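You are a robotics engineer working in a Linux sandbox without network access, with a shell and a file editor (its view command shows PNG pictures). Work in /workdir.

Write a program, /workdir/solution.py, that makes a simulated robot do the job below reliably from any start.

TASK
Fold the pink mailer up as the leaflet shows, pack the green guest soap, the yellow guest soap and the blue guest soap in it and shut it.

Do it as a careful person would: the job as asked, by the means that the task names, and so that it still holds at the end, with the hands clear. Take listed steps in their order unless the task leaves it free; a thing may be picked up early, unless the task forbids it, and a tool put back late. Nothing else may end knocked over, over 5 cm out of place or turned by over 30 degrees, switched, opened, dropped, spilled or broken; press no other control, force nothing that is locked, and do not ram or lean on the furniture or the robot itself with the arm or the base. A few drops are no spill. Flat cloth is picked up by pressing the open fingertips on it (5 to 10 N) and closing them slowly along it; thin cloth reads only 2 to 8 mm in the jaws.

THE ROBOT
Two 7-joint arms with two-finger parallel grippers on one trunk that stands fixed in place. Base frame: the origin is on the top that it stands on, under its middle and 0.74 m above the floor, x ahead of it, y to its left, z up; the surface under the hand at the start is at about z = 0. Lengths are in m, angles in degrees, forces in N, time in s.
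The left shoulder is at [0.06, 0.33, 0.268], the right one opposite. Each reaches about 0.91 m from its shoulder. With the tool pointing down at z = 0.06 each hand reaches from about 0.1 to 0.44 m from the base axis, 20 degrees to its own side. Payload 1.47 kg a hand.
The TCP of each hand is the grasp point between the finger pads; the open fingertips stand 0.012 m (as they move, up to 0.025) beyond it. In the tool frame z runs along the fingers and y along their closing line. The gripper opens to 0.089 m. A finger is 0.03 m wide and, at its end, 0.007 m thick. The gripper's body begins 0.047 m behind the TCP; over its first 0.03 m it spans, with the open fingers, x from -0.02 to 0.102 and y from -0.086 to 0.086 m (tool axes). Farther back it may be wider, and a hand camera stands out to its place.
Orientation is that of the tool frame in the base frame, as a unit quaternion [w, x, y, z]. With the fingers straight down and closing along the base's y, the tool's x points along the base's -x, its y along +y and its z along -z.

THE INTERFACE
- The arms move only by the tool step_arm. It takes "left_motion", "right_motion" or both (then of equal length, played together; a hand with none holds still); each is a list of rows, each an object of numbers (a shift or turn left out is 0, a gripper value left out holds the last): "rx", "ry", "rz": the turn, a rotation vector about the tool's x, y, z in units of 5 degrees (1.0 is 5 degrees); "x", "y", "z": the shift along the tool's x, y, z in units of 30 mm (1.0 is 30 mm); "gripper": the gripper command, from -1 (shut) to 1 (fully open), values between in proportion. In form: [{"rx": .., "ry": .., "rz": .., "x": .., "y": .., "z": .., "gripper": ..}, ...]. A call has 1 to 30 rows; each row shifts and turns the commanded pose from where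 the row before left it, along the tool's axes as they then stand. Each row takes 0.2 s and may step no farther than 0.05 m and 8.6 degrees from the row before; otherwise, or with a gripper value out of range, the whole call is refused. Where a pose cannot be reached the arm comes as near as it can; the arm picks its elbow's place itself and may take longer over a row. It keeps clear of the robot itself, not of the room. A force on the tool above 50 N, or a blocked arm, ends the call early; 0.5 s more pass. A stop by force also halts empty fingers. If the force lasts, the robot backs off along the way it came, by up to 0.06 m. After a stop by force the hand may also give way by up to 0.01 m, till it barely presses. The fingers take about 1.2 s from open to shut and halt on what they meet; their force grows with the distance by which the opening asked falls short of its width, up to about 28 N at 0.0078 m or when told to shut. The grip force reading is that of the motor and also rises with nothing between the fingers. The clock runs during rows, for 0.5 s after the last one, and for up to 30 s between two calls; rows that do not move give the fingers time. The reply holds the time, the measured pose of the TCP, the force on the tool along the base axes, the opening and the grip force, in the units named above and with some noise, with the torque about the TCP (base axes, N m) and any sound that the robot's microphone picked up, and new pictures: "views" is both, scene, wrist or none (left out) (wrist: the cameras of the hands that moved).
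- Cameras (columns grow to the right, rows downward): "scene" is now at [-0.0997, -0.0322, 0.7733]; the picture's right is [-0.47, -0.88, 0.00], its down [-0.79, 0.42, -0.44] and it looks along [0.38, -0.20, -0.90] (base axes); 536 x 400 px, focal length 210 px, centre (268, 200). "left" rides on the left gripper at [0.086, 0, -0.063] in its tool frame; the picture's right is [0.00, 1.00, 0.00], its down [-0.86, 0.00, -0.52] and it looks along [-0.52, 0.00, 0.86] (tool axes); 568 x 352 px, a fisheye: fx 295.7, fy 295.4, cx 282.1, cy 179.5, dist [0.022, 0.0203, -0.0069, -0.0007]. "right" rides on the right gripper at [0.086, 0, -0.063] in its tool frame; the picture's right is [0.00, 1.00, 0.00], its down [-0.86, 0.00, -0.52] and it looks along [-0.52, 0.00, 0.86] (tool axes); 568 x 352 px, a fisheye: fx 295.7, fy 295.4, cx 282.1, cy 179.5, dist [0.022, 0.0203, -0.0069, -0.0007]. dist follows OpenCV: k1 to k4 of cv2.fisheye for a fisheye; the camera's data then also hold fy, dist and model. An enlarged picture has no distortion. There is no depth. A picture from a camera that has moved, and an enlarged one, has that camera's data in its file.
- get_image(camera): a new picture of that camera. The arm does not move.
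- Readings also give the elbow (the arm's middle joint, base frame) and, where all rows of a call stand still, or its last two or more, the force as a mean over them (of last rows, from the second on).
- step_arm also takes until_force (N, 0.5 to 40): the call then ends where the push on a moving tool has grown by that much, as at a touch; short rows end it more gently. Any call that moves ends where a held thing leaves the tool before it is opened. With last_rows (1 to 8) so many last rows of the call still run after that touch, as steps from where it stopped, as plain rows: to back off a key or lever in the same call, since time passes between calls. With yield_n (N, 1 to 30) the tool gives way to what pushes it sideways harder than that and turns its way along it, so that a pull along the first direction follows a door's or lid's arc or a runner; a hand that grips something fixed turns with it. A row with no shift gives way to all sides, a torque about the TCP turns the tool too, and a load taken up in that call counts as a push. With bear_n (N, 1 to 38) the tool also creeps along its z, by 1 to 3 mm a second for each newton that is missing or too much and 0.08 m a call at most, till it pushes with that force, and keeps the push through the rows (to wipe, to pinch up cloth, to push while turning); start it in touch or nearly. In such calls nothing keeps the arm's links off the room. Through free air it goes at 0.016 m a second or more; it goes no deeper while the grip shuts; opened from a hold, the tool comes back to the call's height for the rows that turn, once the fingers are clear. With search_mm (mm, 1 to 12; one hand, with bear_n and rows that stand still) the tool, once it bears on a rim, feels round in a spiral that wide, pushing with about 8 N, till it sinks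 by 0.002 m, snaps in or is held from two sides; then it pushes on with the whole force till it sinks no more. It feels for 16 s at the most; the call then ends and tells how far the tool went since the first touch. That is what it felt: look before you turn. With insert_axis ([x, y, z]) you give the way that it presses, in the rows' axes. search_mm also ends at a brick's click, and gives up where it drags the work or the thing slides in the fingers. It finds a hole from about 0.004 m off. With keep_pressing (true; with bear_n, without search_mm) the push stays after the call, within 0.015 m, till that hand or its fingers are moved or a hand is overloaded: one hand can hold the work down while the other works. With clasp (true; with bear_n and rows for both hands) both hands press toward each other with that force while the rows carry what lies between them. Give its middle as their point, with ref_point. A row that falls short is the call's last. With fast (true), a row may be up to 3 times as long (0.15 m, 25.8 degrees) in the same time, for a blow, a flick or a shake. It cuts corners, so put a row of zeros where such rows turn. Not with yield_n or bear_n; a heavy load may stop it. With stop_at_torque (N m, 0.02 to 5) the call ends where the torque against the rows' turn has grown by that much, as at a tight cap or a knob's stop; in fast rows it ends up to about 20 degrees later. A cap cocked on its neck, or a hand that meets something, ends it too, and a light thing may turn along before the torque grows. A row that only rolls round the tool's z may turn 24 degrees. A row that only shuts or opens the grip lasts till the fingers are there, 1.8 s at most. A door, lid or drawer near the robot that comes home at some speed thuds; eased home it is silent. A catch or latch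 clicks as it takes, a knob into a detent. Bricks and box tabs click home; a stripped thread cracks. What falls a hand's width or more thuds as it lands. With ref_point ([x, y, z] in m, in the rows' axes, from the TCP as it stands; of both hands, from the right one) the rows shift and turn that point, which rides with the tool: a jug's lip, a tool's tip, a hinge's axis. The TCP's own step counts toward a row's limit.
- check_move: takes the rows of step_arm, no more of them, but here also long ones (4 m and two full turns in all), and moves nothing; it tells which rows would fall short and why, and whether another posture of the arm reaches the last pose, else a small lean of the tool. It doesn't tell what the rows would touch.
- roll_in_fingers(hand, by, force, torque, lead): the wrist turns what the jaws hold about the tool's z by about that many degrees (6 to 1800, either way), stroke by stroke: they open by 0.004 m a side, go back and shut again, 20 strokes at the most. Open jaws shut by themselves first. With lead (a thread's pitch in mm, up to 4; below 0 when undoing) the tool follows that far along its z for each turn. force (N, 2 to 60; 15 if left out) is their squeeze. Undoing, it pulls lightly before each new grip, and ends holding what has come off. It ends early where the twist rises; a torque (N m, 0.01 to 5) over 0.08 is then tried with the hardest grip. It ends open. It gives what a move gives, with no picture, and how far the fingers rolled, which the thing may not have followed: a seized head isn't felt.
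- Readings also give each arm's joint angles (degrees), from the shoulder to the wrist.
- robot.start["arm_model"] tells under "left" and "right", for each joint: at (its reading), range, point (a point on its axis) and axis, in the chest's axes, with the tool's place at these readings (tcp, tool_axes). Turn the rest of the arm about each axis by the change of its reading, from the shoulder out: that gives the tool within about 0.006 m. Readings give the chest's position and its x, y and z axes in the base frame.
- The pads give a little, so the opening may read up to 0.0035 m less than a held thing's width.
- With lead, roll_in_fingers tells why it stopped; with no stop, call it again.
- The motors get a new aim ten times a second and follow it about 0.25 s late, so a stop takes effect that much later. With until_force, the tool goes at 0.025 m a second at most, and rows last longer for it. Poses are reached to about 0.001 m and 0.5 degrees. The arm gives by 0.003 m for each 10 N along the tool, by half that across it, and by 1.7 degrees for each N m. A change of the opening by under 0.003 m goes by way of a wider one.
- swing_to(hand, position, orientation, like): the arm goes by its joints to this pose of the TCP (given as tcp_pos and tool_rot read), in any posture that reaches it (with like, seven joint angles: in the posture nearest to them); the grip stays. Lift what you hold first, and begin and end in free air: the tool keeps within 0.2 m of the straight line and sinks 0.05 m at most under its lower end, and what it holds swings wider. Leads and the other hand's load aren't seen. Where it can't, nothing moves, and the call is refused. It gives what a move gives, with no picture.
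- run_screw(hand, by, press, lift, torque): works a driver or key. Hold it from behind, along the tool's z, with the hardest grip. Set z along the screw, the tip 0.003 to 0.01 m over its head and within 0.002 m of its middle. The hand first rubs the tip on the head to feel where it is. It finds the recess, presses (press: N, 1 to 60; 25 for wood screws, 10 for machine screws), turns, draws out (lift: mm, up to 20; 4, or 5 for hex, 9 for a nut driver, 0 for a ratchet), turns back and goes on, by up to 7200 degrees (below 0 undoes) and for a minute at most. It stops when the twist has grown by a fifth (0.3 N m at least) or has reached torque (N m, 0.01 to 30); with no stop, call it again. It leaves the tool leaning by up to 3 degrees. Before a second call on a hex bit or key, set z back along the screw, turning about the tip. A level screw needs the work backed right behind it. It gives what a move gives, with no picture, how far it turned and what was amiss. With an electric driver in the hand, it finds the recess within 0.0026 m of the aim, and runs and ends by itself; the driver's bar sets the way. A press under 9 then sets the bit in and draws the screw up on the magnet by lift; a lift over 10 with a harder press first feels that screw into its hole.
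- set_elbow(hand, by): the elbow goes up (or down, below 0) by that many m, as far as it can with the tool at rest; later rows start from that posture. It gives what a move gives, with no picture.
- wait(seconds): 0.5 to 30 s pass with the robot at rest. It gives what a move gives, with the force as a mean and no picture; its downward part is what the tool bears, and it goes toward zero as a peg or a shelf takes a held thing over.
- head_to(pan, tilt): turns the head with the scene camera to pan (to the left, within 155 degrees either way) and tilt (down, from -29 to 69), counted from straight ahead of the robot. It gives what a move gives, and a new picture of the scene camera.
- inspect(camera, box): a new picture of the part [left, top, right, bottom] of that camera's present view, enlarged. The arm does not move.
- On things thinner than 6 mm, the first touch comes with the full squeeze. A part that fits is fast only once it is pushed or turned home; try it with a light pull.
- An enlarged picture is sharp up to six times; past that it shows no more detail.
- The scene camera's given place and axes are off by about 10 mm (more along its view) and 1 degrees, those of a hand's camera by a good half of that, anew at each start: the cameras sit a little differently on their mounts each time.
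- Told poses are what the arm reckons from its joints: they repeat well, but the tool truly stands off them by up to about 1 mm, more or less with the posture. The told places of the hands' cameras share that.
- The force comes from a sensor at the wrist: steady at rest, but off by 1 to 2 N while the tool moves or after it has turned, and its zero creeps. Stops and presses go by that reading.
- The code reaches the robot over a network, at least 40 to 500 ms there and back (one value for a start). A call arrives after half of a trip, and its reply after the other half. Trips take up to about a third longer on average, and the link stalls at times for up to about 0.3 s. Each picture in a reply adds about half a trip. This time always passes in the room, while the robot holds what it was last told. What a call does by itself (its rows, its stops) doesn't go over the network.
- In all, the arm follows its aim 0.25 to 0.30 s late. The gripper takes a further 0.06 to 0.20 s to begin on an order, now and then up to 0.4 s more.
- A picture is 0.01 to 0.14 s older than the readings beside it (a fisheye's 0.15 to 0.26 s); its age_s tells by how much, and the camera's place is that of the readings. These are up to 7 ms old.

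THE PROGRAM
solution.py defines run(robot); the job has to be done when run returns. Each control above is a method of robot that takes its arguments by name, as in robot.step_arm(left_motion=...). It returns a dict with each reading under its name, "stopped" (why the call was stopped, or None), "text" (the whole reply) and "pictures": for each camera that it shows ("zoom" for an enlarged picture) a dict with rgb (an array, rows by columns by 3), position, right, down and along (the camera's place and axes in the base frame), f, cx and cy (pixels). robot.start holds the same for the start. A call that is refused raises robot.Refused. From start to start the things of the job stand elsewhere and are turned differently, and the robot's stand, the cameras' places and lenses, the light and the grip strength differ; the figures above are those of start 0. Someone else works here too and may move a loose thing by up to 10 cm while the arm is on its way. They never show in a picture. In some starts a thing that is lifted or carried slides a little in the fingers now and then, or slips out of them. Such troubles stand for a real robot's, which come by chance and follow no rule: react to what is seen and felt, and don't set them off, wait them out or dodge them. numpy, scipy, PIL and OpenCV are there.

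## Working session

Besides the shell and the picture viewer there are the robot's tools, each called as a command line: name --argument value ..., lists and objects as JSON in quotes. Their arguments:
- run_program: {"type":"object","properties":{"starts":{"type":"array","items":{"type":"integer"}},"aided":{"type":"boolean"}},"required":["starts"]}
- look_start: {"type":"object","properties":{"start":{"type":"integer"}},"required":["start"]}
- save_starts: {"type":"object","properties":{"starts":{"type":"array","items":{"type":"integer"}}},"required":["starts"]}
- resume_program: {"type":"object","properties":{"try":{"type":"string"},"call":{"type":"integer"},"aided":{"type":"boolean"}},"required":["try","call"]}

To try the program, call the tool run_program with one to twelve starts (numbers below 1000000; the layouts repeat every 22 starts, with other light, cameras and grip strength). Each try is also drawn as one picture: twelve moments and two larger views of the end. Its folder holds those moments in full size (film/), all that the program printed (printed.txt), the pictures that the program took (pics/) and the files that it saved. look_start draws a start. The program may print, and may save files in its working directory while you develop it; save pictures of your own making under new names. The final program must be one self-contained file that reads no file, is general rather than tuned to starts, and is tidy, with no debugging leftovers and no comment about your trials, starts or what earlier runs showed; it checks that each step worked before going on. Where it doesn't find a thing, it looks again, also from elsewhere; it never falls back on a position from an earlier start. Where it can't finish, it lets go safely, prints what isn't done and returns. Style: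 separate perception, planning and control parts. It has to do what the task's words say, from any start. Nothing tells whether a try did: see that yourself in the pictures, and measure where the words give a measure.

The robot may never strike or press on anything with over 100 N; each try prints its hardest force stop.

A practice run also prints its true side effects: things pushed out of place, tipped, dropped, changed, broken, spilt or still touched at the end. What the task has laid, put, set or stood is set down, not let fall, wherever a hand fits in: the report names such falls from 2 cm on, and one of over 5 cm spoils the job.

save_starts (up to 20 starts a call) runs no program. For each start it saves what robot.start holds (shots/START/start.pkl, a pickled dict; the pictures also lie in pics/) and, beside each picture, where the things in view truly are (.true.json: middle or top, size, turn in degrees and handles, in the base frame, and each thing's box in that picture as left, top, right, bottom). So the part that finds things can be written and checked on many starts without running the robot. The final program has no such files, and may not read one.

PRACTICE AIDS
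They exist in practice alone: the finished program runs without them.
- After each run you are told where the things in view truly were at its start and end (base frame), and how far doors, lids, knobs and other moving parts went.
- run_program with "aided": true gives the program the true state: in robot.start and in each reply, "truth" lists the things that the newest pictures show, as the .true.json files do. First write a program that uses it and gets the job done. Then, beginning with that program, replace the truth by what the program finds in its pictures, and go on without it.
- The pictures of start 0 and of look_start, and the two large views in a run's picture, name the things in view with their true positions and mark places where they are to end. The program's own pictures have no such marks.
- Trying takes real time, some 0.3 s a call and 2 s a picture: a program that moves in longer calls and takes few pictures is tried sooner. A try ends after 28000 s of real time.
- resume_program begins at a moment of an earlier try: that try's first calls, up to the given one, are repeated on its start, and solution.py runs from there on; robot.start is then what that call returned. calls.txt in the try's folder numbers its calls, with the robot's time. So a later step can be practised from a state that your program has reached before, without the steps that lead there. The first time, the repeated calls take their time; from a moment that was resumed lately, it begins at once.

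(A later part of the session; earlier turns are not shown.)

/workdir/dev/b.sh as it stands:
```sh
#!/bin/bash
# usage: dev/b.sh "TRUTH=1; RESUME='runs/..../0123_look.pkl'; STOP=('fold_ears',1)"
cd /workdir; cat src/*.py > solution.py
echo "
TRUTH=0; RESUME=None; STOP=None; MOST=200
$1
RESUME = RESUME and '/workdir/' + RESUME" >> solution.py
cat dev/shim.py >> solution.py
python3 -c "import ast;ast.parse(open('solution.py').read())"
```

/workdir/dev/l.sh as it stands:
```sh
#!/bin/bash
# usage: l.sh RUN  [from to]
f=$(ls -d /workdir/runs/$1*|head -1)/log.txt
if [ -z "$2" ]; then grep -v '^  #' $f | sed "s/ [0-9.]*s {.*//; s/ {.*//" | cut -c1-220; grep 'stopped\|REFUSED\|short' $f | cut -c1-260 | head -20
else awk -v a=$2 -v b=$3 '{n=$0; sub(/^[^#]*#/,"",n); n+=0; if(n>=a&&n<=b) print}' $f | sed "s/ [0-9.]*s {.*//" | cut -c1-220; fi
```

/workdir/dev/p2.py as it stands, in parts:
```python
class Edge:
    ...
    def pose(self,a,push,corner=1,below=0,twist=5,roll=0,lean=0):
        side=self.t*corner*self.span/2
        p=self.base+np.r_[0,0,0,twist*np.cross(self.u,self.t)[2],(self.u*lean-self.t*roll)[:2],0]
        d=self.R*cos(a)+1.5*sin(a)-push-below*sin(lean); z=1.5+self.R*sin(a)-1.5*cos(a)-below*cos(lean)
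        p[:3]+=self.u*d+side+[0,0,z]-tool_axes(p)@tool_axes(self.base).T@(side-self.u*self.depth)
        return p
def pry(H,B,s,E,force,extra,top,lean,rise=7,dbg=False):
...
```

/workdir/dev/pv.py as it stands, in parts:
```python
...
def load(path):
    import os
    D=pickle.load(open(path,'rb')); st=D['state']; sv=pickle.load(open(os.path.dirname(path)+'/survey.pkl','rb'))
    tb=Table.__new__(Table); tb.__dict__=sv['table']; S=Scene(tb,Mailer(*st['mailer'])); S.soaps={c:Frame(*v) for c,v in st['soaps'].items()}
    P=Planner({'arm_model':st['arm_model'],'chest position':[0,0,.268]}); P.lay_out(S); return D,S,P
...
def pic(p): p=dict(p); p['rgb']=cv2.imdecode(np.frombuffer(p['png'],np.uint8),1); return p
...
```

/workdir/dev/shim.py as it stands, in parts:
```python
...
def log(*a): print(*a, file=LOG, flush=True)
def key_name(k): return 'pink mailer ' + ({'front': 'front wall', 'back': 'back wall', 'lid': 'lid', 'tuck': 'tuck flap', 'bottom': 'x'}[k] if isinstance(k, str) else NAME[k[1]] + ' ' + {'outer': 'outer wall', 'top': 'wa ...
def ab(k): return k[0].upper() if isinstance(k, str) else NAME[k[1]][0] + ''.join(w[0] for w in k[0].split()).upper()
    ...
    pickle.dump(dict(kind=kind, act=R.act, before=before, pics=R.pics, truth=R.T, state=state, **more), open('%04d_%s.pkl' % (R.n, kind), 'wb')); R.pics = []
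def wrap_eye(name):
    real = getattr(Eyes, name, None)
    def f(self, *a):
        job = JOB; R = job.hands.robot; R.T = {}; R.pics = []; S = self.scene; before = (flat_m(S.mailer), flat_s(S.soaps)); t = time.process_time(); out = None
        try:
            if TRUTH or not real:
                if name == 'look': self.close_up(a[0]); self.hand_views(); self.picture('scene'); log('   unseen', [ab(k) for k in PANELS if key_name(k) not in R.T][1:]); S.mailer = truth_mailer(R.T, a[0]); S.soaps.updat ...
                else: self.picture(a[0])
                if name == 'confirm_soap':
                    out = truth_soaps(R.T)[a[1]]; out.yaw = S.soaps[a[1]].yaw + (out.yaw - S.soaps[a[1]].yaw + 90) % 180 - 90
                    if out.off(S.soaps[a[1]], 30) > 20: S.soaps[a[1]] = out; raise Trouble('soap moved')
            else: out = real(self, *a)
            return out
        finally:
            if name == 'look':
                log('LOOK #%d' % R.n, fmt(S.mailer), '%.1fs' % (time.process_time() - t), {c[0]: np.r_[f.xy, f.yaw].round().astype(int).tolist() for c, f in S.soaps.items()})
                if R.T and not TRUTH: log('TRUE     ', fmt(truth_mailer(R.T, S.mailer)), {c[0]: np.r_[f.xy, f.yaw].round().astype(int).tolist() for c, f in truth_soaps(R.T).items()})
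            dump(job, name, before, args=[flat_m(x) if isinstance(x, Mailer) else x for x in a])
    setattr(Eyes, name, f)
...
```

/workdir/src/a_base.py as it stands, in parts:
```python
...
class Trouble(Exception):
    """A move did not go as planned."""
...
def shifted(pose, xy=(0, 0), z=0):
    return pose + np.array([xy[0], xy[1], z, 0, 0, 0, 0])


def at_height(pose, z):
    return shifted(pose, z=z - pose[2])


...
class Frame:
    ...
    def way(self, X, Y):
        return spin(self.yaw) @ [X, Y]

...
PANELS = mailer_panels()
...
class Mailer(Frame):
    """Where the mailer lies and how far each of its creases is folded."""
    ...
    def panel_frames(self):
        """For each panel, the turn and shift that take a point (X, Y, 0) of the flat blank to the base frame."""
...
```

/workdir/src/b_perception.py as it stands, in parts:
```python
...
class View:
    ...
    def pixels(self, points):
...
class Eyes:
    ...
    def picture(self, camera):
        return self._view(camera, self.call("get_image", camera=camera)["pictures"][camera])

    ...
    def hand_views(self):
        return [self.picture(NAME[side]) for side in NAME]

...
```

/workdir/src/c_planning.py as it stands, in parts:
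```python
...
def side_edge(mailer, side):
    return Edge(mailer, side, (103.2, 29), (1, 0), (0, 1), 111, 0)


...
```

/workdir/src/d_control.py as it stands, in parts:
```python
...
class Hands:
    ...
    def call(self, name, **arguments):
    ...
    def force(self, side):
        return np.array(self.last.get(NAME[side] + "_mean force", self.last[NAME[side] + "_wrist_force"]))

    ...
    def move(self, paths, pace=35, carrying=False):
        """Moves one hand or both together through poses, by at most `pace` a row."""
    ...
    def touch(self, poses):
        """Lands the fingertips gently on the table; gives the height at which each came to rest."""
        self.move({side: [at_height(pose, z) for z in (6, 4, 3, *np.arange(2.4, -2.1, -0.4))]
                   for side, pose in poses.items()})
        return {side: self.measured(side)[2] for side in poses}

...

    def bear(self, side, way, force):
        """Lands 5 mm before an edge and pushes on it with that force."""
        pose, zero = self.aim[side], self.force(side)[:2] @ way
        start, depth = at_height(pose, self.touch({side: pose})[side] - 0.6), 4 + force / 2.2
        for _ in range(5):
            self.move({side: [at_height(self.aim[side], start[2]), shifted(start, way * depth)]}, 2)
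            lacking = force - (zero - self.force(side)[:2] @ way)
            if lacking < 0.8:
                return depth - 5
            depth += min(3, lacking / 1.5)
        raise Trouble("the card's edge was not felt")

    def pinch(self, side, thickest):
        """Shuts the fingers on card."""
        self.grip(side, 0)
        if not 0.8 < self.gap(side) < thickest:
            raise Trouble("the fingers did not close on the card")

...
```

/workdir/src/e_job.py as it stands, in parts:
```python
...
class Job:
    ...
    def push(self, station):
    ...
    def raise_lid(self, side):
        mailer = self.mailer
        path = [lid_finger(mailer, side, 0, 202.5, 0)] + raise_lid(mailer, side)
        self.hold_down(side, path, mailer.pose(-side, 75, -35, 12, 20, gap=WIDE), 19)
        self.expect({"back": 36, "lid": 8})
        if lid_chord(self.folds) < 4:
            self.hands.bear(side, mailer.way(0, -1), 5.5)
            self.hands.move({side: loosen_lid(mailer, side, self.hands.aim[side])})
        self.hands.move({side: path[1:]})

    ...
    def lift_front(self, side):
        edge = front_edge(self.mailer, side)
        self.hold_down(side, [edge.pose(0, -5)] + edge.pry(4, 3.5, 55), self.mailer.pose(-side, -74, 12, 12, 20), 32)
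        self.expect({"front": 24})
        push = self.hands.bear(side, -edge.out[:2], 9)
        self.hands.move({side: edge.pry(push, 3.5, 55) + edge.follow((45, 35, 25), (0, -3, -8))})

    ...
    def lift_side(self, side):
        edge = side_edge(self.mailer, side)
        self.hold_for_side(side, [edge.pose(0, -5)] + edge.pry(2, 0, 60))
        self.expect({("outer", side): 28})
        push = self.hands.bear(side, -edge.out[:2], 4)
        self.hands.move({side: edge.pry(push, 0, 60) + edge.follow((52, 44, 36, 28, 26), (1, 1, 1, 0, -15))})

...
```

```bash
cd /workdir && dev/l.sh 067; dev/l.sh 067 380 404; python3 - <<'EOF'
exec(open('dev/pv.py').read())
fs=sorted(glob.glob('runs/067*/*look.pkl'))
ims=[]
for f in fs[:2]:
    D=pickle.load(open(f,'rb')); ims.append(np.hstack([cv2.resize(pic(p)['rgb'],(568,400))[:,:,::-1] for c,p in D['pics'][:3]]))
cv2.imwrite('/tmp/m.png',np.vstack(ims))
EOF
```

```text
   unseen ['F', 'B', 'lFE', 'lBE', 'lO', 'lT', 'lI']
LOOK #379 (252,-55,-90.0) F=87 B=87 L=7 lFE=95 lBE=95 lO=28 rFE=-12 rBE=-10
ACT #379 lock_side [-1]
   unseen ['F', 'B', 'lFE', 'lBE', 'lO', 'lT', 'lI']
LOOK #406 (251,-55,-90.0) F=87 B=87 L=8 lFE=90 lBE=90 lO=90 lT=90 lI=90 rFE=-12 rBE=-10
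ACT #406 lock_side [-1]
   unseen ['F', 'B', 'lFE', 'lBE', 'lO', 'lT', 'lI']
LOOK #432 (249,-56,-90.0) F=87 B=87 L=8 lFE=90 lBE=90 lO=90 lT=90 lI=90 rFE=-12 rBE=-10
ACT #432 lock_side [-1]
   unseen ['F', 'B', 'lFE', 'lBE', 'lO', 'lT', 'lI']
LOOK #458 (247,-57,-89.7) F=87 B=87 L=8 lFE=90 lBE=90 lO=90 lT=90 lI=90 rFE=-12 rBE=-10
  #380 step_ t816 l[-294.8,52.8,329.8] F[-2,0,1] g0.0 r[183.8,53.6,325.2] F[0,1,0] g75.3 
  #381 swing t820 l[-294.8,52.8,329.8] F[-2,0,2] g0.0 r[75.8,-20.0,250.6] F[1,1,0] g88.5 
  #382 swing t823 l[-39.5,105.4,250.1] F[0,0,0] g0.0 r[75.9,-19.9,250.6] F[1,1,0] g88.5 
  #383 step_ t825 l[-40.0,105.6,250.0] F[0,0,0] g0.0 r[76.3,-20.0,57.3] F[0,1,0] g88.5 
  #385 step_ t827 l[-40.0,105.6,250.0] F[0,0,0] g0.0 r[75.9,-19.9,11.5] F[1,1,0] g88.5 
  #386 step_ t830 l[-40.0,105.6,250.0] F[0,0,0] g0.0 r[75.4,-20.0,2.5] F[4,-2,13] g89.1 
  #387 step_ t831 l[-40.0,105.6,250.0] F[0,0,-1] g0.0 r[75.6,-19.9,2.4] F[1,-1,17] g89.1 
  #388 step_ t832 l[-40.0,105.6,250.0] F[0,0,-1] g0.0 r[75.4,-19.9,2.3] F[2,2,20] g89.1 
  #389 step_ t834 l[-40.3,105.1,186.2] F[1,0,0] g0.0 r[75.5,-19.9,2.3] F[2,1,19] g89.1 
  #390 step_ t841 l[-70.2,-80.3,40.5] F[1,0,-1] g0.0 r[75.5,-20.1,2.3] F[2,1,20] g89.1 
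  #391 step_ t848 l[-112.7,-24.8,96.8] F[0,-1,-1] g54.0 r[75.5,-20.1,2.2] F[2,1,19] g89.1 
  #392 step_ t851 l[-82.0,-24.2,42.1] F[1,0,0] g54.0 r[75.5,-20.1,2.2] F[2,1,19] g89.1 
  #393 step_ t859 l[-100.0,-24.6,6.5] F[0,0,0] g3.3 r[75.4,-20.1,2.2] F[2,1,19] g89.1 
  #394 wait t861 l[-100.0,-24.7,6.5] F[0,1,0] g3.3 r[75.4,-20.1,2.2] F[2,1,19] g89.1 
  #395 step_ t863 l[-100.0,-24.7,6.0] F[1,0,0] g24.9 r[75.4,-20.1,2.2] F[2,1,20] g89.1 
  #396 step_ t864 l[-99.6,-24.7,69.5] F[1,0,0] g24.9 r[75.4,-20.1,2.2] F[2,1,19] g89.1 
  #397 step_ t865 l[-99.6,-24.6,70.1] F[1,0,0] g0.0 r[75.4,-20.1,2.2] F[2,1,19] g89.1 
  #398 step_ t870 l[-98.2,-24.6,61.9] F[1,0,-1] g0.0 r[75.4,-20.0,2.2] F[2,1,19] g89.1 
  #399 step_ t873 l[-98.9,-24.7,250.0] F[1,0,0] g0.0 r[78.4,-23.3,249.9] F[0,1,0] g88.5 
  #400 step_ t874 l[-98.5,-24.7,249.8] F[1,0,0] g0.0 r[78.6,-22.7,250.1] F[1,1,0] g6.3 
  #401 swing t878 l[-98.5,-24.7,249.8] F[1,0,-1] g0.0 r[185.1,53.2,330.1] F[0,1,1] g0.0 
  #402 swing t882 l[-294.9,52.7,330.1] F[-2,0,1] g0.0 r[184.9,53.0,330.1] F[0,2,1] g0.0 
```

View /tmp/m.png

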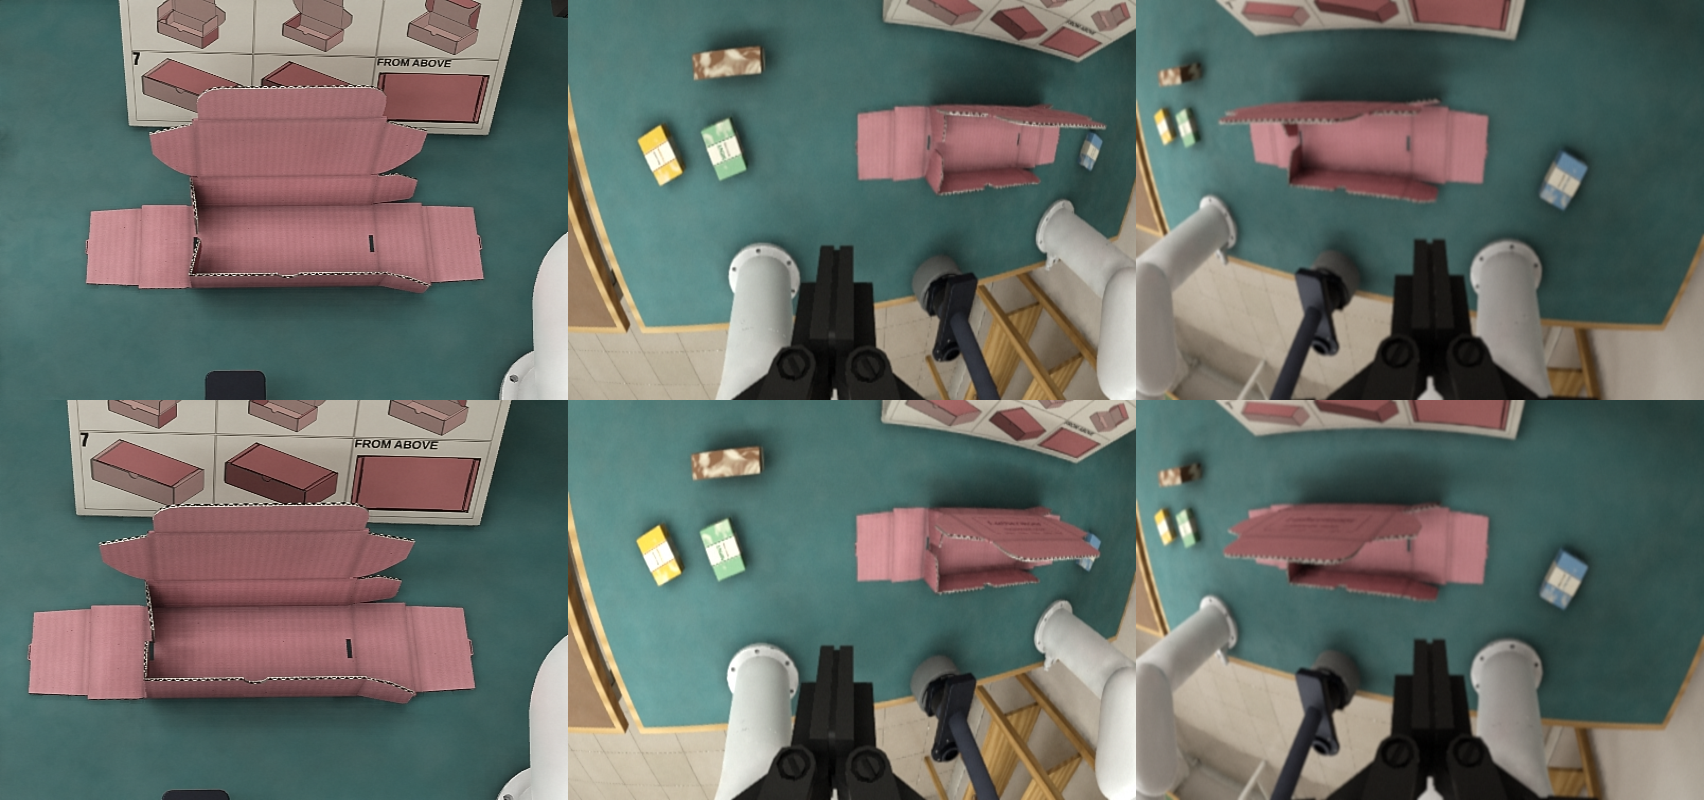

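```bash
cd /workdir && dev/l.sh 066 356 372
```

```text
  #356 swing t770 l[-293.3,53.4,329.9] F[-2,0,2] g0.0 r[76.1,-19.8,250.4] F[0,1,0] g88.8 
  #357 swing t774 l[-227.1,29.5,250.1] F[1,0,0] g0.0 r[75.9,-20.0,250.3] F[0,1,0] g88.8 
  #358 step_ t776 l[-226.8,29.4,250.2] F[1,0,0] g0.0 r[75.7,-19.9,57.0] F[0,1,0] g88.8 
  #360 step_ t778 l[-226.8,29.4,250.2] F[0,0,0] g0.0 r[75.7,-19.7,12.2] F[0,1,0] g88.8 
  #361 step_ t781 l[-226.8,29.4,250.1] F[1,0,0] g0.0 r[75.5,-19.4,2.2] F[3,-3,13] g89.1 
  #362 step_ t782 l[-226.8,29.4,250.1] F[1,0,0] g0.0 r[75.6,-19.4,2.2] F[1,2,16] g89.1 
  #363 step_ t784 l[-226.8,29.4,250.1] F[1,0,0] g0.0 r[75.6,-19.4,2.0] F[2,-2,24] g89.1 
  #364 step_ t786 l[-226.6,29.5,10.3] F[0,0,0] g0.0 r[75.6,-19.4,2.0] F[1,-2,23] g89.1 
  #365 step_ t790 l[-227.0,29.5,-0.1] F[-1,-2,7] g0.0 r[75.6,-19.3,2.0] F[2,-2,23] g89.1 
  #366 step_ t791 l[-221.7,29.8,-0.1] F[-4,0,4] g0.0 r[75.5,-19.3,2.0] F[2,-2,23] g89.1 
  #367 step_ t798 l[-208.4,28.3,45.1] F[0,0,0] g0.0 r[75.6,-19.1,2.0] F[2,-2,23] g89.1 
  #368 step_ t799 l[-225.7,28.6,42.1] F[0,0,-1] g0.0 r[75.5,-19.1,1.9] F[2,-2,23] g89.1 
  #369 step_ t802 l[-225.7,28.6,249.6] F[0,0,0] g0.0 r[78.8,-22.0,249.5] F[0,1,0] g88.8 
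  #370 swing t805 l[-293.4,53.4,329.8] F[-2,1,1] g0.0 r[78.7,-22.0,249.7] F[0,1,0] g88.8 
  #371 step_ t807 l[-293.4,53.4,329.8] F[-3,1,1] g0.0 r[79.0,-22.2,250.0] F[0,1,0] g5.1 
  #372 swing t811 l[-293.4,53.4,329.8] F[-2,0,2] g0.0 r[186.2,51.3,330.2] F[0,1,1] g0.0 
```

```bash
cd /workdir && grep -n "class Edge" -A16 dev/p2.py | cut -c1-240; awk '/^def pry/{n=NR} END{print n}' dev/p3.py; sed -n '114,150p' dev/p3.py | cut -c1-260
```

```text
1:class Edge:
2-    """free edge of a flat flap, as one hand meets it"""
3-    def __init__(self,B,s,hinge,out,along,R,az,gap,depth,span):
4-        self.base=B.pose(s,*hinge,0,az,gap=gap); self.R,self.depth,self.span=R,depth,span
5-        self.u,self.t=[np.r_[spin(B.yaw)@[s*v[0],v[1]],0] for v in (out,along)]
6-    def pose(self,a,push,corner=1,below=0,twist=5,roll=0,lean=0):
7-        side=self.t*corner*self.span/2
8-        p=self.base+np.r_[0,0,0,twist*np.cross(self.u,self.t)[2],(self.u*lean-self.t*roll)[:2],0]
9-        d=self.R*cos(a)+1.5*sin(a)-push-below*sin(lean); z=1.5+self.R*sin(a)-1.5*cos(a)-below*cos(lean)
10-        p[:3]+=self.u*d+side+[0,0,z]-tool_axes(p)@tool_axes(self.base).T@(side-self.u*self.depth)
11-        return p
12-def pry(H,B,s,E,force,extra,top,lean,rise=7,dbg=False):
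13-    shift,off=bear(H,s,E.pose(0,-5),-E.u[:2],force); push=-shift[:3]@E.u-5; print('   edge off',round(off,1),'push',round(push,1))
14-    a1=math.degrees(math.asin(rise/E.R)); roll=math.degrees(math.asin((rise-0.5)/E.span))
15-    P=[[E.pose(a1*k,push+extra*min(1,2*k),roll=roll*k) for k in np.linspace(0.1,1,7)]]
16-    push+=extra
17-    P.append([E.pose(a1,push,1,0,2,roll),E.pose(a1,push,1,0,0,roll),E.pose(a1,push,-1,rise-0.5,-3,roll)])
```

```bash
cd /workdir && grep -n "def pry\|def side_lift\|def bear" dev/*.py; sed -n '17,26p' dev/p2.py | cut -c1-260; grep -h "def bear" -A12 dev/p2.py dev/p1.py| cut -c1-220; python3 - <<'EOF'
exec(open('dev/pv.py').read())
M=Mailer(0,0,0); E=side_edge(M,-1)
for p in [E.pose(0,-5)]+E.pry(0.8,0,60): print(p.round(1))
EOF
```

```text
dev/p1.py:18:def bear(H,s,pose,way,force,free=5):
dev/p2.py:12:def pry(H,B,s,E,force,extra,top,lean,rise=7,dbg=False):
dev/p3.py:27:def side_lift(H,B,s):
dev/p3.py:73:def side_lift(H,B,s):
    P.append([E.pose(a1,push,1,0,2,roll),E.pose(a1,push,1,0,0,roll),E.pose(a1,push,-1,rise-0.5,-3,roll)])
    for ks in (np.linspace(0.05,0.3,6),np.linspace(0.35,0.6,4),np.linspace(0.7,1,4)):
        P.append([E.pose(a1+(top-a1)*k,push*np.interp(k,[0.4,1],[1,0.6]),-1,rise-0.5,-3,roll*max(0,1-2*k),lean*min(1,2.5*k)) for k in ks])
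    if not dbg: return H.move({s:sum(P,[])})
    for p in P: H.move({s:p}); show(H,B,'pry'); tr(H,cams=(NAME[s],))
def grip(H,gaps):
    H.move({s:np.r_[H.aim[s][:6],g] for s,g in gaps.items()})
def back_over(H,B,h,rest):
    l=-h
    hold=B.pose(h,200,0,12,O2,gap=18)
def bear(H,s,pose,way,force,free=5):
    """land beside an edge, push on it; returns commanded pose, and how far the edge lay from where expected"""
    zero=H.force(s)[:2]@way
    start=at_z(pose,touch(H,{s:pose})[s]-0.6); depth=free+force/2.2
    for _ in range(4):
        H.move({s:[at_z(H.aim[s],start[2]),start+np.r_[way*depth,0,0,0,0,0]]},pace=2)
        felt=zero-H.force(s)[:2]@way; print('   bear',round(depth,1),round(felt,1))
        if felt>force-0.8: break
        depth+=(force-felt)/1.5
    return H.aim[s]-pose,(H.measured(s)-pose)[:2]@way-free
def clasp(H,B,L,back=0,lid=0):
    Y=51.5+53*cos(back)+99.8*cos(back+lid)+18.5; z0=53*sin(back)+99.8*sin(back+lid)-12
    low=z0<5
[-226.9   29.6    0.   -95.     0.     0.     0. ]
[-221.1   29.6    0.4  -95.     0.    -1.3    0. ]
[-221.1   29.6    1.   -95.     0.    -3.1    0. ]
[-221.1   29.7    1.5  -95.     0.    -5.     0. ]
[-221.1   29.7    2.1  -95.     0.    -6.9    0. ]
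[-221.    29.8    2.7  -95.     0.    -8.8    0. ]
[-221.    29.9    3.3  -95.     0.   -10.6    0. ]
[-221.    30.     3.9  -95.     0.   -12.5    0. ]
[-220.2   29.6    3.8  -92.     0.   -12.5    0. ]
[-219.7   29.4    3.8  -90.     0.   -12.5    0. ]
[-220.4   28.3    3.7  -87.     0.   -12.5    0. ]
[-220.    28.4    8.1  -87.    -0.9  -11.4    0. ]
[-219.2   28.4   13.5  -87.    -2.   -10.     0. ]
[-218.    28.5   19.3  -87.    -3.1   -8.6    0. ]
[-216.3   28.6   25.3  -87.    -4.4   -7.     0. ]
[-214.1   28.6   31.5  -87.    -5.7   -5.4    0. ]
[-211.4   28.6   37.6  -87.    -7.    -3.8    0. ]
[-208.2   28.7   43.8  -87.    -8.    -2.1    0. ]
[-204.6   28.6   50.   -87.    -8.    -0.4    0. ]
[-200.5   28.6   56.4  -87.    -8.     0.     0. ]
[-195.9   28.6   62.7  -87.    -8.     0.     0. ]
[-190.9   28.6   68.8  -87.    -8.     0.     0. ]
[-185.3   28.6   74.5  -87.    -8.     0.     0. ]
[-179.2   28.6   79.9  -87.    -8.     0.     0. ]
[-172.7   28.6   84.9  -87.    -8.     0.     0. ]
[-165.7   28.6   89.4  -87.    -8.     0.     0. ]
```

```bash
cd /workdir && sed -n '73,80p' dev/p3.py | cut -c1-200; grep -h "bear\|edge off" runs/04[6-9]*/printed.txt runs/05[0-4]*/printed.txt | head -20; grep -n "#19[0-9]" runs/065_start16/log.txt | cut -c1-120
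```

```text
def side_lift(H,B,s):
    E=Edge(B,s,(103.2,-29),(1,0),(0,-1),111,O2,0,PAD,30)
    over(H,{s:up(E.pose(0,-5),10)},z=80)
    pry(H,B,s,E,3.5,0,60,8)
    H.move({s:[E.pose(a,1,-1,7,0) for a in np.r_[64:96:5,88:40:-8]]+[E.pose(42,-15,-1,0,0)]})
def side_roll(H,B,s,hold,Y=-10):
    G=54
    c=lambda X,z,g=G:B.pose(s,X,Y,z,O2,gap=g)
   bear 6.6 2.5
   bear 7.3 3.7
   edge off 0.2 push 2.3
   bear 6.6 1.6
   bear 7.9 4.5
   edge off 0.6 push 2.9
   bear 6.6 2.3
   bear 7.4 3.1
   edge off 0.9 push 2.4
161:  #190 step_ t339 l[-74.6,-35.0,2.5] F[-4,0,17] g89.1 r[0.1,270.0,249.7] F[0,0,0] g0.0 
162:  #191 step_ t340 l[-74.7,-35.1,2.5] F[-3,0,19] g89.1 r[0.1,270.0,249.7] F[0,0,0] g0.0 
163:  #192 step_ t342 l[-74.7,-35.1,2.5] F[-3,0,19] g89.1 r[-0.4,270.1,10.3] F[0,0,0] g0.0 
164:  #193 step_ t346 l[-74.7,-35.1,2.5] F[-3,0,19] g89.1 r[0.2,269.9,-0.8] F[1,0,2] g0.0 
165:  #194 step_ t348 l[-74.7,-35.1,2.5] F[-3,0,19] g89.1 r[-0.1,266.1,-0.8] F[1,4,1] g0.0 
166:  #195 step_ t349 l[-74.7,-35.3,2.5] F[-3,-1,19] g89.1 r[0.3,265.9,-0.8] F[1,7,0] g0.0 
167:  #196 step_ t354 l[-74.5,-35.3,2.5] F[-2,-2,19] g89.1 r[-0.1,270.3,21.1] F[1,0,0] g0.0 
168:  #197 step_ t361 l[-74.4,-35.4,2.4] F[-2,-2,19] g89.1 r[30.6,84.4,177.7] F[-1,2,0] g0.0 
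169:  #198 step_ t364 l[-74.4,-35.3,2.3] F[-2,-2,18] g89.1 r[29.7,194.0,208.5] F[0,0,0] g0.0 
170:  #199 step_ t367 l[-79.2,-34.4,250.3] F[-2,-1,1] g88.8 r[30.0,194.1,250.4] F[0,0,0] g0.0 
```

```bash
cd /workdir && python3 - <<'EOF'
p='src/d_control.py'; s=open(p).read()
a=s.index("    def bear("); b=s.index("    def pinch(")
s=s[:a]+'''    def bear(self, side, way, force):
        """Lands 5 mm before an edge and pushes on it by that much more than the table's drag; gives the depth."""
        pose = self.aim[side]
        start = at_height(pose, self.touch({side: pose})[side] - 0.6)
        self.move({side: [start, shifted(start, way * 3)]}, 2)
        drag, depth = self.force(side)[:2] @ way, 4.5 + force / 2.2
        for _ in range(6):
            self.move({side: shifted(start, way * depth)}, 2)
            lacking = force - (drag - self.force(side)[:2] @ way)
            if lacking < 0.6:
                return depth - 5
            depth += min(3, lacking / 1.7)
        raise Trouble("the card's edge was not felt")

'''+s[b:]
open(p,'w').write(s)
p='src/e_job.py'; s=open(p).read()
s=s.replace("mailer.way(0, -1), 5.5)","mailer.way(0, -1), 5)").replace("-edge.out[:2], 9)","-edge.out[:2], 8)").replace("-edge.out[:2], 4)","-edge.out[:2], 3.2)")
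open(p,'w').write(s)
p='dev/shim.py'; s=open(p).read()
s=s.replace("self.hand_views(); self.picture('scene'); log('   unseen', [ab(k) for k in PANELS if key_name(k) not in R.T][1:]);","self.hand_views(); more_truth(self, a[0]);")
s=s.replace("            else: out = real(self, *a)\n","            else:\n                out = real(self, *a)\n                if name == 'look' and R.T: more_truth(self, S.mailer)\n")
s=s.replace("def wrap_eye(name):",'''def more_truth(E, M):
    R = JOB.hands.robot; n = len(R.pics); m = R.T['pink mailer']; M = Mailer(*np.array(m['centre'][:2]) * 1000, m['yaw'], M.folds)
    for _ in range(3):
        miss = [k for k in list(PANELS)[1:] if key_name(k) not in R.T]
        if not miss: return
        F = M.panel_frames(); P = np.array([PANELS[k][3].mean(0) @ F[k][0][:, :2].T + F[k][1] for k in miss]); P = P[np.linalg.norm(P - P[-1], axis=1) < 150]
        px = E.overview.pixels(P); box = np.clip([px.min(0) - 12, px.max(0) + 12], 0, [535, 399])
        if np.ptp(box, axis=0).min() > 10: E.call('inspect', camera='scene', box=box.astype(int).ravel().tolist())
        del R.pics[n:]
        if len(miss) == len([k for k in miss if key_name(k) not in R.T]): break
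    log('   unseen', [ab(k) for k in miss if key_name(k) not in R.T])
def wrap_eye(name):''')
open(p,'w').write(s)
EOF
dev/b.sh "TRUTH=1; RESUME='runs/066_start16/0354_look.pkl'; MOST=40"
```

```text
(no output)
```

resume_program --try "066_start16" --call 354 --aided true

```text
start 16: the program ran to its end; ended at 1022 s after 111 calls; force stops 0; side effects: none; picture: runs/068_start16/film.png
truly, at the start (base frame, m): pink mailer middle [0.143, -0.045, 0.002], turned -88.0 degrees; green guest soap middle [0.342, 0.171, 0.01], turned -135.0 degrees; pink mailer inside top [0.147, -0.045, 0.003], turned -88.0 degrees; yellow guest soap middle [0.182, 0.256, 0.01], turned 6.0 degrees; blue guest soap middle [0.217, -0.326, 0.01], turned 120.0 degrees; mailer leaflet middle [0.503, -0.093, 0.133], turned -92.0 degrees; coffee soap bar middle [0.378, 0.33, 0.029], turned -92.0 degrees; pink mailer right lid wing middle [0.303, -0.15, 0.002], turned to 0.0 degrees (shut 90.0, open 0.0); pink mailer left lid wing middle [0.294, 0.072, 0.002], turned to 0.0 degrees (shut 90.0, open 0.0); pink mailer right back ear middle [0.225, -0.164, 0.002], turned to 0.0 degrees (shut 90.0, open 0.0); pink mailer tuck flap middle [0.371, -0.036, 0.002], turned to -0.0 degrees (shut 90.0, open 0.0); pink mailer lid middle [0.298, -0.039, 0.002], turned to -0.0 degrees (shut 90.0, open 0.0); pink mailer back wall middle [0.222, -0.042, 0.002], turned to -0.0 degrees (shut 90.0, open 0.0); pink mailer left back ear middle [0.215, 0.08, 0.002], turned to 0.0 degrees (shut 90.0, open 0.0); pink mailer right outer wall middle [0.149, -0.175, 0.002], turned to -0.0 degrees (shut 90.0, open 0.0); pink mailer right wall top middle [0.15, -0.205, 0.002], turned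 to 0.0 degrees (shut 90.0, open 0.0)
truly, at the end (base frame, m): pink mailer middle [0.249, -0.056, 0.002], turned -90.0 degrees; green guest soap middle [0.272, 0.356, 0.01], turned 13.0 degrees; pink mailer inside top [0.253, -0.056, 0.003], turned -90.0 degrees; yellow guest soap middle [0.277, 0.455, 0.01], turned -162.0 degrees; blue guest soap middle [0.229, -0.391, 0.01], turned 160.0 degrees; pink mailer tuck flap middle [0.293, -0.056, 0.177], turned to 1.3 degrees (shut 90.0, open 0.0); pink mailer right lid wing middle [0.299, -0.167, 0.105], turned to 0.0 degrees (shut 90.0, open 0.0); pink mailer lid middle [0.299, -0.056, 0.104], turned to 7.5 degrees (shut 90.0, open 0.0); pink mailer left lid wing middle [0.299, 0.055, 0.105], turned to 0.0 degrees (shut 90.0, open 0.0); pink mailer right back ear middle [0.305, -0.178, 0.026], turned to -9.7 degrees (shut 90.0, open 0.0); coffee soap bar middle [0.378, 0.33, 0.029], turned -92.0 degrees; pink mailer right front ear middle [0.191, -0.178, 0.026], turned to -12.2 degrees (shut 90.0, open 0.0); pink mailer right inner wall middle [0.248, -0.245, 0.002], turned to -0.0 degrees (shut 90.0, open 0.0); pink mailer right wall top middle [0.248, -0.216, 0.002], turned to 0.2 degrees (shut 90.0, open 0.0); pink mailer right outer wall middle [0.249, -0.186, 0.002], turned to -0.0 degrees (shut 90.0, open 0.0); mailer leaflet middle [0.503, -0.093, 0.133], turned -92.0 degrees
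truly, parts that move: pink mailer right lid wing turns from 90 (shut) to 0 (open) degrees: 0 at the start, 0 to 0 on the way, 0 at the end; pink mailer left lid wing turns from 90 (shut) to 0 (open) degrees: 0 at the start, 0 to 0 on the way, 0 at the end; pink mailer right back ear turns from 90 (shut) to 0 (open) degrees: 0 at the start, -22.3 to 0 on the way, -9.7 at the end; pink mailer tuck flap turns from 90 (shut) to 0 (open) degrees: -0 at the start, -0 to 1.4 on the way, 1.3 at the end; pink mailer lid turns from 90 (shut) to 0 (open) degrees: -0 at the start, -0 to 7.7 on the way, 7.5 at the end; pink mailer back wall turns from 90 (shut) to 0 (open) degrees: -0 at the start, -0 to 145.6 on the way, 87 at the end; pink mailer left back ear turns from 90 (shut) to 0 (open) degrees: 0 at the start, -22.3 to 165.4 on the way, 96.9 at the end; pink mailer right outer wall turns from 90 (shut) to 0 (open) degrees: -0 at the start, -0 to 0.1 on the way, -0 at the end
Not done, nor anything after it: locking the left side.
```

```bash
cd /workdir && dev/l.sh 068
```

```text
   unseen ['F', 'B', 'lFE', 'lBE', 'lO', 'lT', 'lI']
LOOK #358 (253,-54,-89.7) F=87 B=87 L=7 lFE=95 lBE=95 rFE=-12 rBE=-10
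ACT #358 lift_side [-1]
   unseen ['F', 'B', 'lFE', 'lBE', 'lO', 'lT', 'lI']
LOOK #382 (252,-54,-90.0) F=87 B=87 L=7 lFE=95 lBE=95 lO=28 rFE=-12 rBE=-10
ACT #382 lock_side [-1]
   unseen ['F', 'B', 'lFE', 'lBE', 'lO', 'lT', 'lI']
LOOK #411 (251,-55,-90.0) F=87 B=87 L=8 lFE=90 lBE=90 lO=90 lT=90 lI=90 rFE=-12 rBE=-10
ACT #411 lock_side [-1]
   unseen ['F', 'B', 'lFE', 'lBE', 'lO', 'lT', 'lI']
LOOK #438 (250,-56,-90.0) F=87 B=87 L=8 lFE=90 lBE=90 lO=90 lT=90 lI=90 rFE=-12 rBE=-10
ACT #438 lock_side [-1]
   unseen ['F', 'B', 'lFE', 'lBE', 'lO', 'lT', 'lI']
LOOK #464 (249,-56,-90.3) F=87 B=87 L=8 lFE=90 lBE=90 lO=90 lT=90 lI=90 rFE=-12 rBE=-10
```

```bash
cd /workdir && dev/l.sh 068 366 376; dev/l.sh 068 392 402; cat > dev/show.py <<'EOF'
exec(open('/workdir/dev/pv.py').read())
ims=[]
for f in sys.argv[1:]:
    D=pickle.load(open(f,'rb')); r=[cv2.resize(pic(p)['rgb'],(int(p and 568),400 if c=='scene' else 352))[:,:,::-1] for c,p in D['pics'][:3]]; r=[x[-352:] if len(x)==352 else cv2.resize(x,(472,352)) for x in r]; ims.append(np.hstack(r))
w=max(i.shape[1] for i in ims); cv2.imwrite('/tmp/m.png',np.vstack([np.pad(i,((0,0),(0,w-i.shape[1]),(0,0))) for i in ims]))
EOF
python3 dev/show.py runs/068*/0382_look.pkl runs/068*/0411_look.pkl
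```

```text
  #366 step_ t784 l[-226.8,29.7,249.8] F[0,0,0] g0.0 r[75.1,-19.7,2.3] F[2,0,17] g89.1 
  #367 step_ t785 l[-226.8,29.7,249.8] F[1,0,0] g0.0 r[75.4,-19.7,2.3] F[2,1,19] g89.1 
  #368 step_ t787 l[-226.9,28.8,9.7] F[0,0,0] g0.0 r[75.3,-19.7,2.3] F[1,0,19] g89.1 
  #369 step_ t788 l[-226.7,30.0,9.8] F[0,0,0] g0.0 r[75.3,-19.7,2.3] F[2,1,19] g89.1 
  #370 step_ t792 l[-226.9,30.6,-0.1] F[-1,-2,6] g0.0 r[75.3,-19.7,2.3] F[1,1,19] g89.1 
  #371 step_ t794 l[-224.0,30.3,-0.3] F[1,0,0] g0.0 r[75.3,-19.7,2.3] F[2,1,19] g89.1 
  #372 step_ t795 l[-221.9,30.0,-0.2] F[-3,-1,3] g0.0 r[75.3,-19.7,2.3] F[2,1,19] g89.1 
  #373 step_ t802 l[-208.6,29.1,45.8] F[0,0,0] g0.0 r[75.4,-19.7,2.2] F[2,1,18] g89.1 
  #374 step_ t803 l[-224.6,29.4,42.5] F[0,0,0] g0.0 r[75.4,-19.7,2.2] F[2,1,19] g89.1 
  #375 step_ t806 l[-226.9,28.8,250.1] F[0,0,0] g0.0 r[78.7,-22.2,249.8] F[0,1,0] g88.8 
  #376 swing t809 l[-293.8,53.6,329.6] F[-2,0,2] g0.0 r[78.6,-22.3,250.3] F[0,1,0] g88.8 
  #392 step_ t836 l[-39.7,104.8,186.1] F[0,0,0] g0.0 r[75.0,-19.3,1.9] F[2,-3,24] g89.7 
  #393 step_ t837 l[-40.6,106.6,186.7] F[1,0,0] g0.0 r[75.0,-19.3,1.9] F[2,-2,23] g89.7 
  #394 step_ t838 l[-39.9,105.3,186.3] F[0,0,0] g0.0 r[74.9,-19.3,1.9] F[2,-2,23] g89.7 
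  #395 step_ t845 l[-70.3,-80.4,40.2] F[1,0,0] g0.0 r[74.9,-19.2,1.8] F[2,-2,23] g89.7 
  #396 step_ t853 l[-112.8,-24.5,95.7] F[0,0,0] g54.0 r[75.4,-19.1,1.8] F[1,1,20] g89.7 
  #397 step_ t855 l[-82.3,-25.0,41.6] F[0,0,0] g54.0 r[75.4,-19.1,1.8] F[1,1,20] g89.7 
  #398 step_ t864 l[-100.1,-24.7,6.4] F[2,1,-1] g3.3 r[75.4,-19.1,1.8] F[1,1,20] g89.7 
  #399 wait t865 l[-100.2,-24.7,6.5] F[2,1,-1] g3.3 r[75.4,-19.1,1.8] F[1,1,20] g89.7 
  #400 step_ t867 l[-100.1,-24.6,6.0] F[1,0,0] g24.9 r[75.4,-19.1,1.8] F[1,1,20] g89.7 
  #401 step_ t868 l[-99.5,-24.9,69.5] F[1,0,-1] g24.9 r[75.3,-19.1,1.8] F[1,1,19] g89.7 
  #402 step_ t870 l[-99.8,-25.0,69.9] F[1,0,-1] g0.0 r[75.4,-19.1,1.8] F[1,1,20] g89.7 
```

```bash
cd /workdir && python3 - <<'EOF'
p='src/d_control.py'; s=open(p).read()
a=s.index("    def bear("); b=s.index("    def pinch(")
s=s[:a]+'''    def bear(self, side, way, force):
        """Lands 5 mm before an edge and pushes on it with that force; gives the depth of the push."""
        pose, zero = self.aim[side], self.force(side)[:2] @ way
        start, depth = at_height(pose, self.touch({side: pose})[side] - 0.6), force / 2.2
        for _ in range(4):
            self.move({side: [at_height(self.aim[side], start[2]), shifted(start, way * (5 + depth))]}, 2)
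            lacking = force - (zero - self.force(side)[:2] @ way)
            if lacking < 0.8:
                return depth
            depth += min(3, lacking / 1.5)
        raise Trouble("the card's edge was not felt")

'''+s[b:]
open(p,'w').write(s)
p='src/e_job.py'; s=open(p).read()
s=s.replace("mailer.way(0, -1), 5)","mailer.way(0, -1), 5.5)").replace("-edge.out[:2], 8)","-edge.out[:2], 9)").replace("-edge.out[:2], 3.2)","-edge.out[:2], 6)")
open(p,'w').write(s)
p='dev/shim.py'; s=open(p).read()
a=s.index("def more_truth"); b=s.index("def wrap_eye")
s=s[:a]+s[b:]
s=s.replace(" more_truth(self, a[0]);","").replace("                if name == 'look' and R.T: more_truth(self, S.mailer)\n","")
open(p,'w').write(s)
EOF
dev/b.sh "TRUTH=1; RESUME='runs/066_start16/0354_look.pkl'; MOST=40"
```

```text
(no output)
```

resume_program --try "066_start16" --call 354 --aided true

```text
start 16: the program ran to its end; ended at 1013 s after 101 calls; force stops 0; side effects: none; picture: runs/069_start16/film.png
truly, at the start (base frame, m): pink mailer middle [0.143, -0.045, 0.002], turned -88.0 degrees; green guest soap middle [0.342, 0.171, 0.01], turned -135.0 degrees; pink mailer inside top [0.147, -0.045, 0.003], turned -88.0 degrees; yellow guest soap middle [0.182, 0.256, 0.01], turned 6.0 degrees; blue guest soap middle [0.217, -0.326, 0.01], turned 120.0 degrees; mailer leaflet middle [0.503, -0.093, 0.133], turned -92.0 degrees; coffee soap bar middle [0.378, 0.33, 0.029], turned -92.0 degrees; pink mailer right lid wing middle [0.303, -0.15, 0.002], turned to 0.0 degrees (shut 90.0, open 0.0); pink mailer left lid wing middle [0.294, 0.072, 0.002], turned to 0.0 degrees (shut 90.0, open 0.0); pink mailer right back ear middle [0.225, -0.164,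 0.002], turned to 0.0 degrees (shut 90.0, open 0.0); pink mailer tuck flap middle [0.371, -0.036, 0.002], turned to -0.0 degrees (shut 90.0, open 0.0); pink mailer lid middle [0.298, -0.039, 0.002], turned to -0.0 degrees (shut 90.0, open 0.0); pink mailer back wall middle [0.222, -0.042, 0.002], turned to -0.0 degrees (shut 90.0, open 0.0); pink mailer left back ear middle [0.215, 0.08, 0.002], turned to 0.0 degrees (shut 90.0, open 0.0); pink mailer right outer wall middle [0.149, -0.175, 0.002], turned to -0.0 degrees (shut 90.0, open 0.0); pink mailer right wall top middle [0.15, -0.205, 0.002], turned to 0.0 degrees (shut 90.0, open 0.0)
truly, at the end (base frame, m): pink mailer middle [0.248, -0.057, 0.002], turned -90.0 degrees; green guest soap middle [0.272, 0.356, 0.01], turned 13.0 degrees; pink mailer inside top [0.252, -0.057, 0.003], turned -90.0 degrees; yellow guest soap middle [0.277, 0.455, 0.01], turned -162.0 degrees; blue guest soap middle [0.229, -0.391, 0.01], turned 160.0 degrees; pink mailer tuck flap middle [0.293, -0.057, 0.177], turned to 1.2 degrees (shut 90.0, open 0.0); pink mailer right lid wing middle [0.299, -0.168, 0.105], turned to 0.0 degrees (shut 90.0, open 0.0); pink mailer lid middle [0.299, -0.057, 0.104], turned to 7.5 degrees (shut 90.0, open 0.0); pink mailer left lid wing middle [0.299, 0.054, 0.105], turned to 0.0 degrees (shut 90.0, open 0.0); pink mailer right back ear middle [0.305, -0.179, 0.026], turned to -9.7 degrees (shut 90.0, open 0.0); coffee soap bar middle [0.378, 0.33, 0.029], turned -92.0 degrees; pink mailer right front ear middle [0.191, -0.179, 0.026], turned to -12.2 degrees (shut 90.0, open 0.0); pink mailer left inner wall middle [0.248, 0.129, 0.024], turned to 1.0 degrees (shut 90.0, open 0.0); pink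 mailer right inner wall middle [0.249, -0.246, 0.002], turned to -0.0 degrees (shut 90.0, open 0.0); pink mailer right wall top middle [0.249, -0.217, 0.002], turned to 0.2 degrees (shut 90.0, open 0.0); pink mailer right outer wall middle [0.249, -0.187, 0.002], turned to -0.0 degrees (shut 90.0, open 0.0)
truly, parts that move: pink mailer right lid wing turns from 90 (shut) to 0 (open) degrees: 0 at the start, 0 to 0 on the way, 0 at the end; pink mailer left lid wing turns from 90 (shut) to 0 (open) degrees: 0 at the start, 0 to 0 on the way, 0 at the end; pink mailer right back ear turns from 90 (shut) to 0 (open) degrees: 0 at the start, -9.9 to 0 on the way, -9.7 at the end; pink mailer tuck flap turns from 90 (shut) to 0 (open) degrees: -0 at the start, -0 to 1.3 on the way, 1.2 at the end; pink mailer lid turns from 90 (shut) to 0 (open) degrees: -0 at the start, -0 to 7.5 on the way, 7.5 at the end; pink mailer back wall turns from 90 (shut) to 0 (open) degrees: -0 at the start, -0 to 87.4 on the way, 86.9 at the end; pink mailer left back ear turns from 90 (shut) to 0 (open) degrees: 0 at the start, 0 to 97.1 on the way, 96.9 at the end; pink mailer right outer wall turns from 90 (shut) to 0 (open) degrees: -0 at the start, -0 to -0 on the way, -0 at the end
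Not done, nor anything after it: locking the left side.
```

```bash
cd /workdir && dev/l.sh 069
```

```text
LOOK #357 (253,-54,-89.7) F=87 B=87 L=7 lFE=95 lBE=95 rFE=-12 rBE=-10
ACT #357 lift_side [-1]
LOOK #378 (252,-55,-90.0) F=87 B=87 L=7 lFE=95 lBE=95 lO=28 rFE=-12 rBE=-10
ACT #378 lock_side [-1]
LOOK #404 (251,-55,-90.0) F=87 B=87 L=8 lFE=90 lBE=90 lO=90 lT=90 rFE=-12 rBE=-10
ACT #404 lock_side [-1]
LOOK #429 (249,-56,-90.0) F=87 B=87 L=8 lFE=90 lBE=90 lO=90 lT=90 rFE=-12 rBE=-10
ACT #429 lock_side [-1]
LOOK #454 (248,-57,-89.7) F=87 B=87 L=8 lFE=90 lBE=90 lO=90 lT=90 rFE=-12 rBE=-10
```

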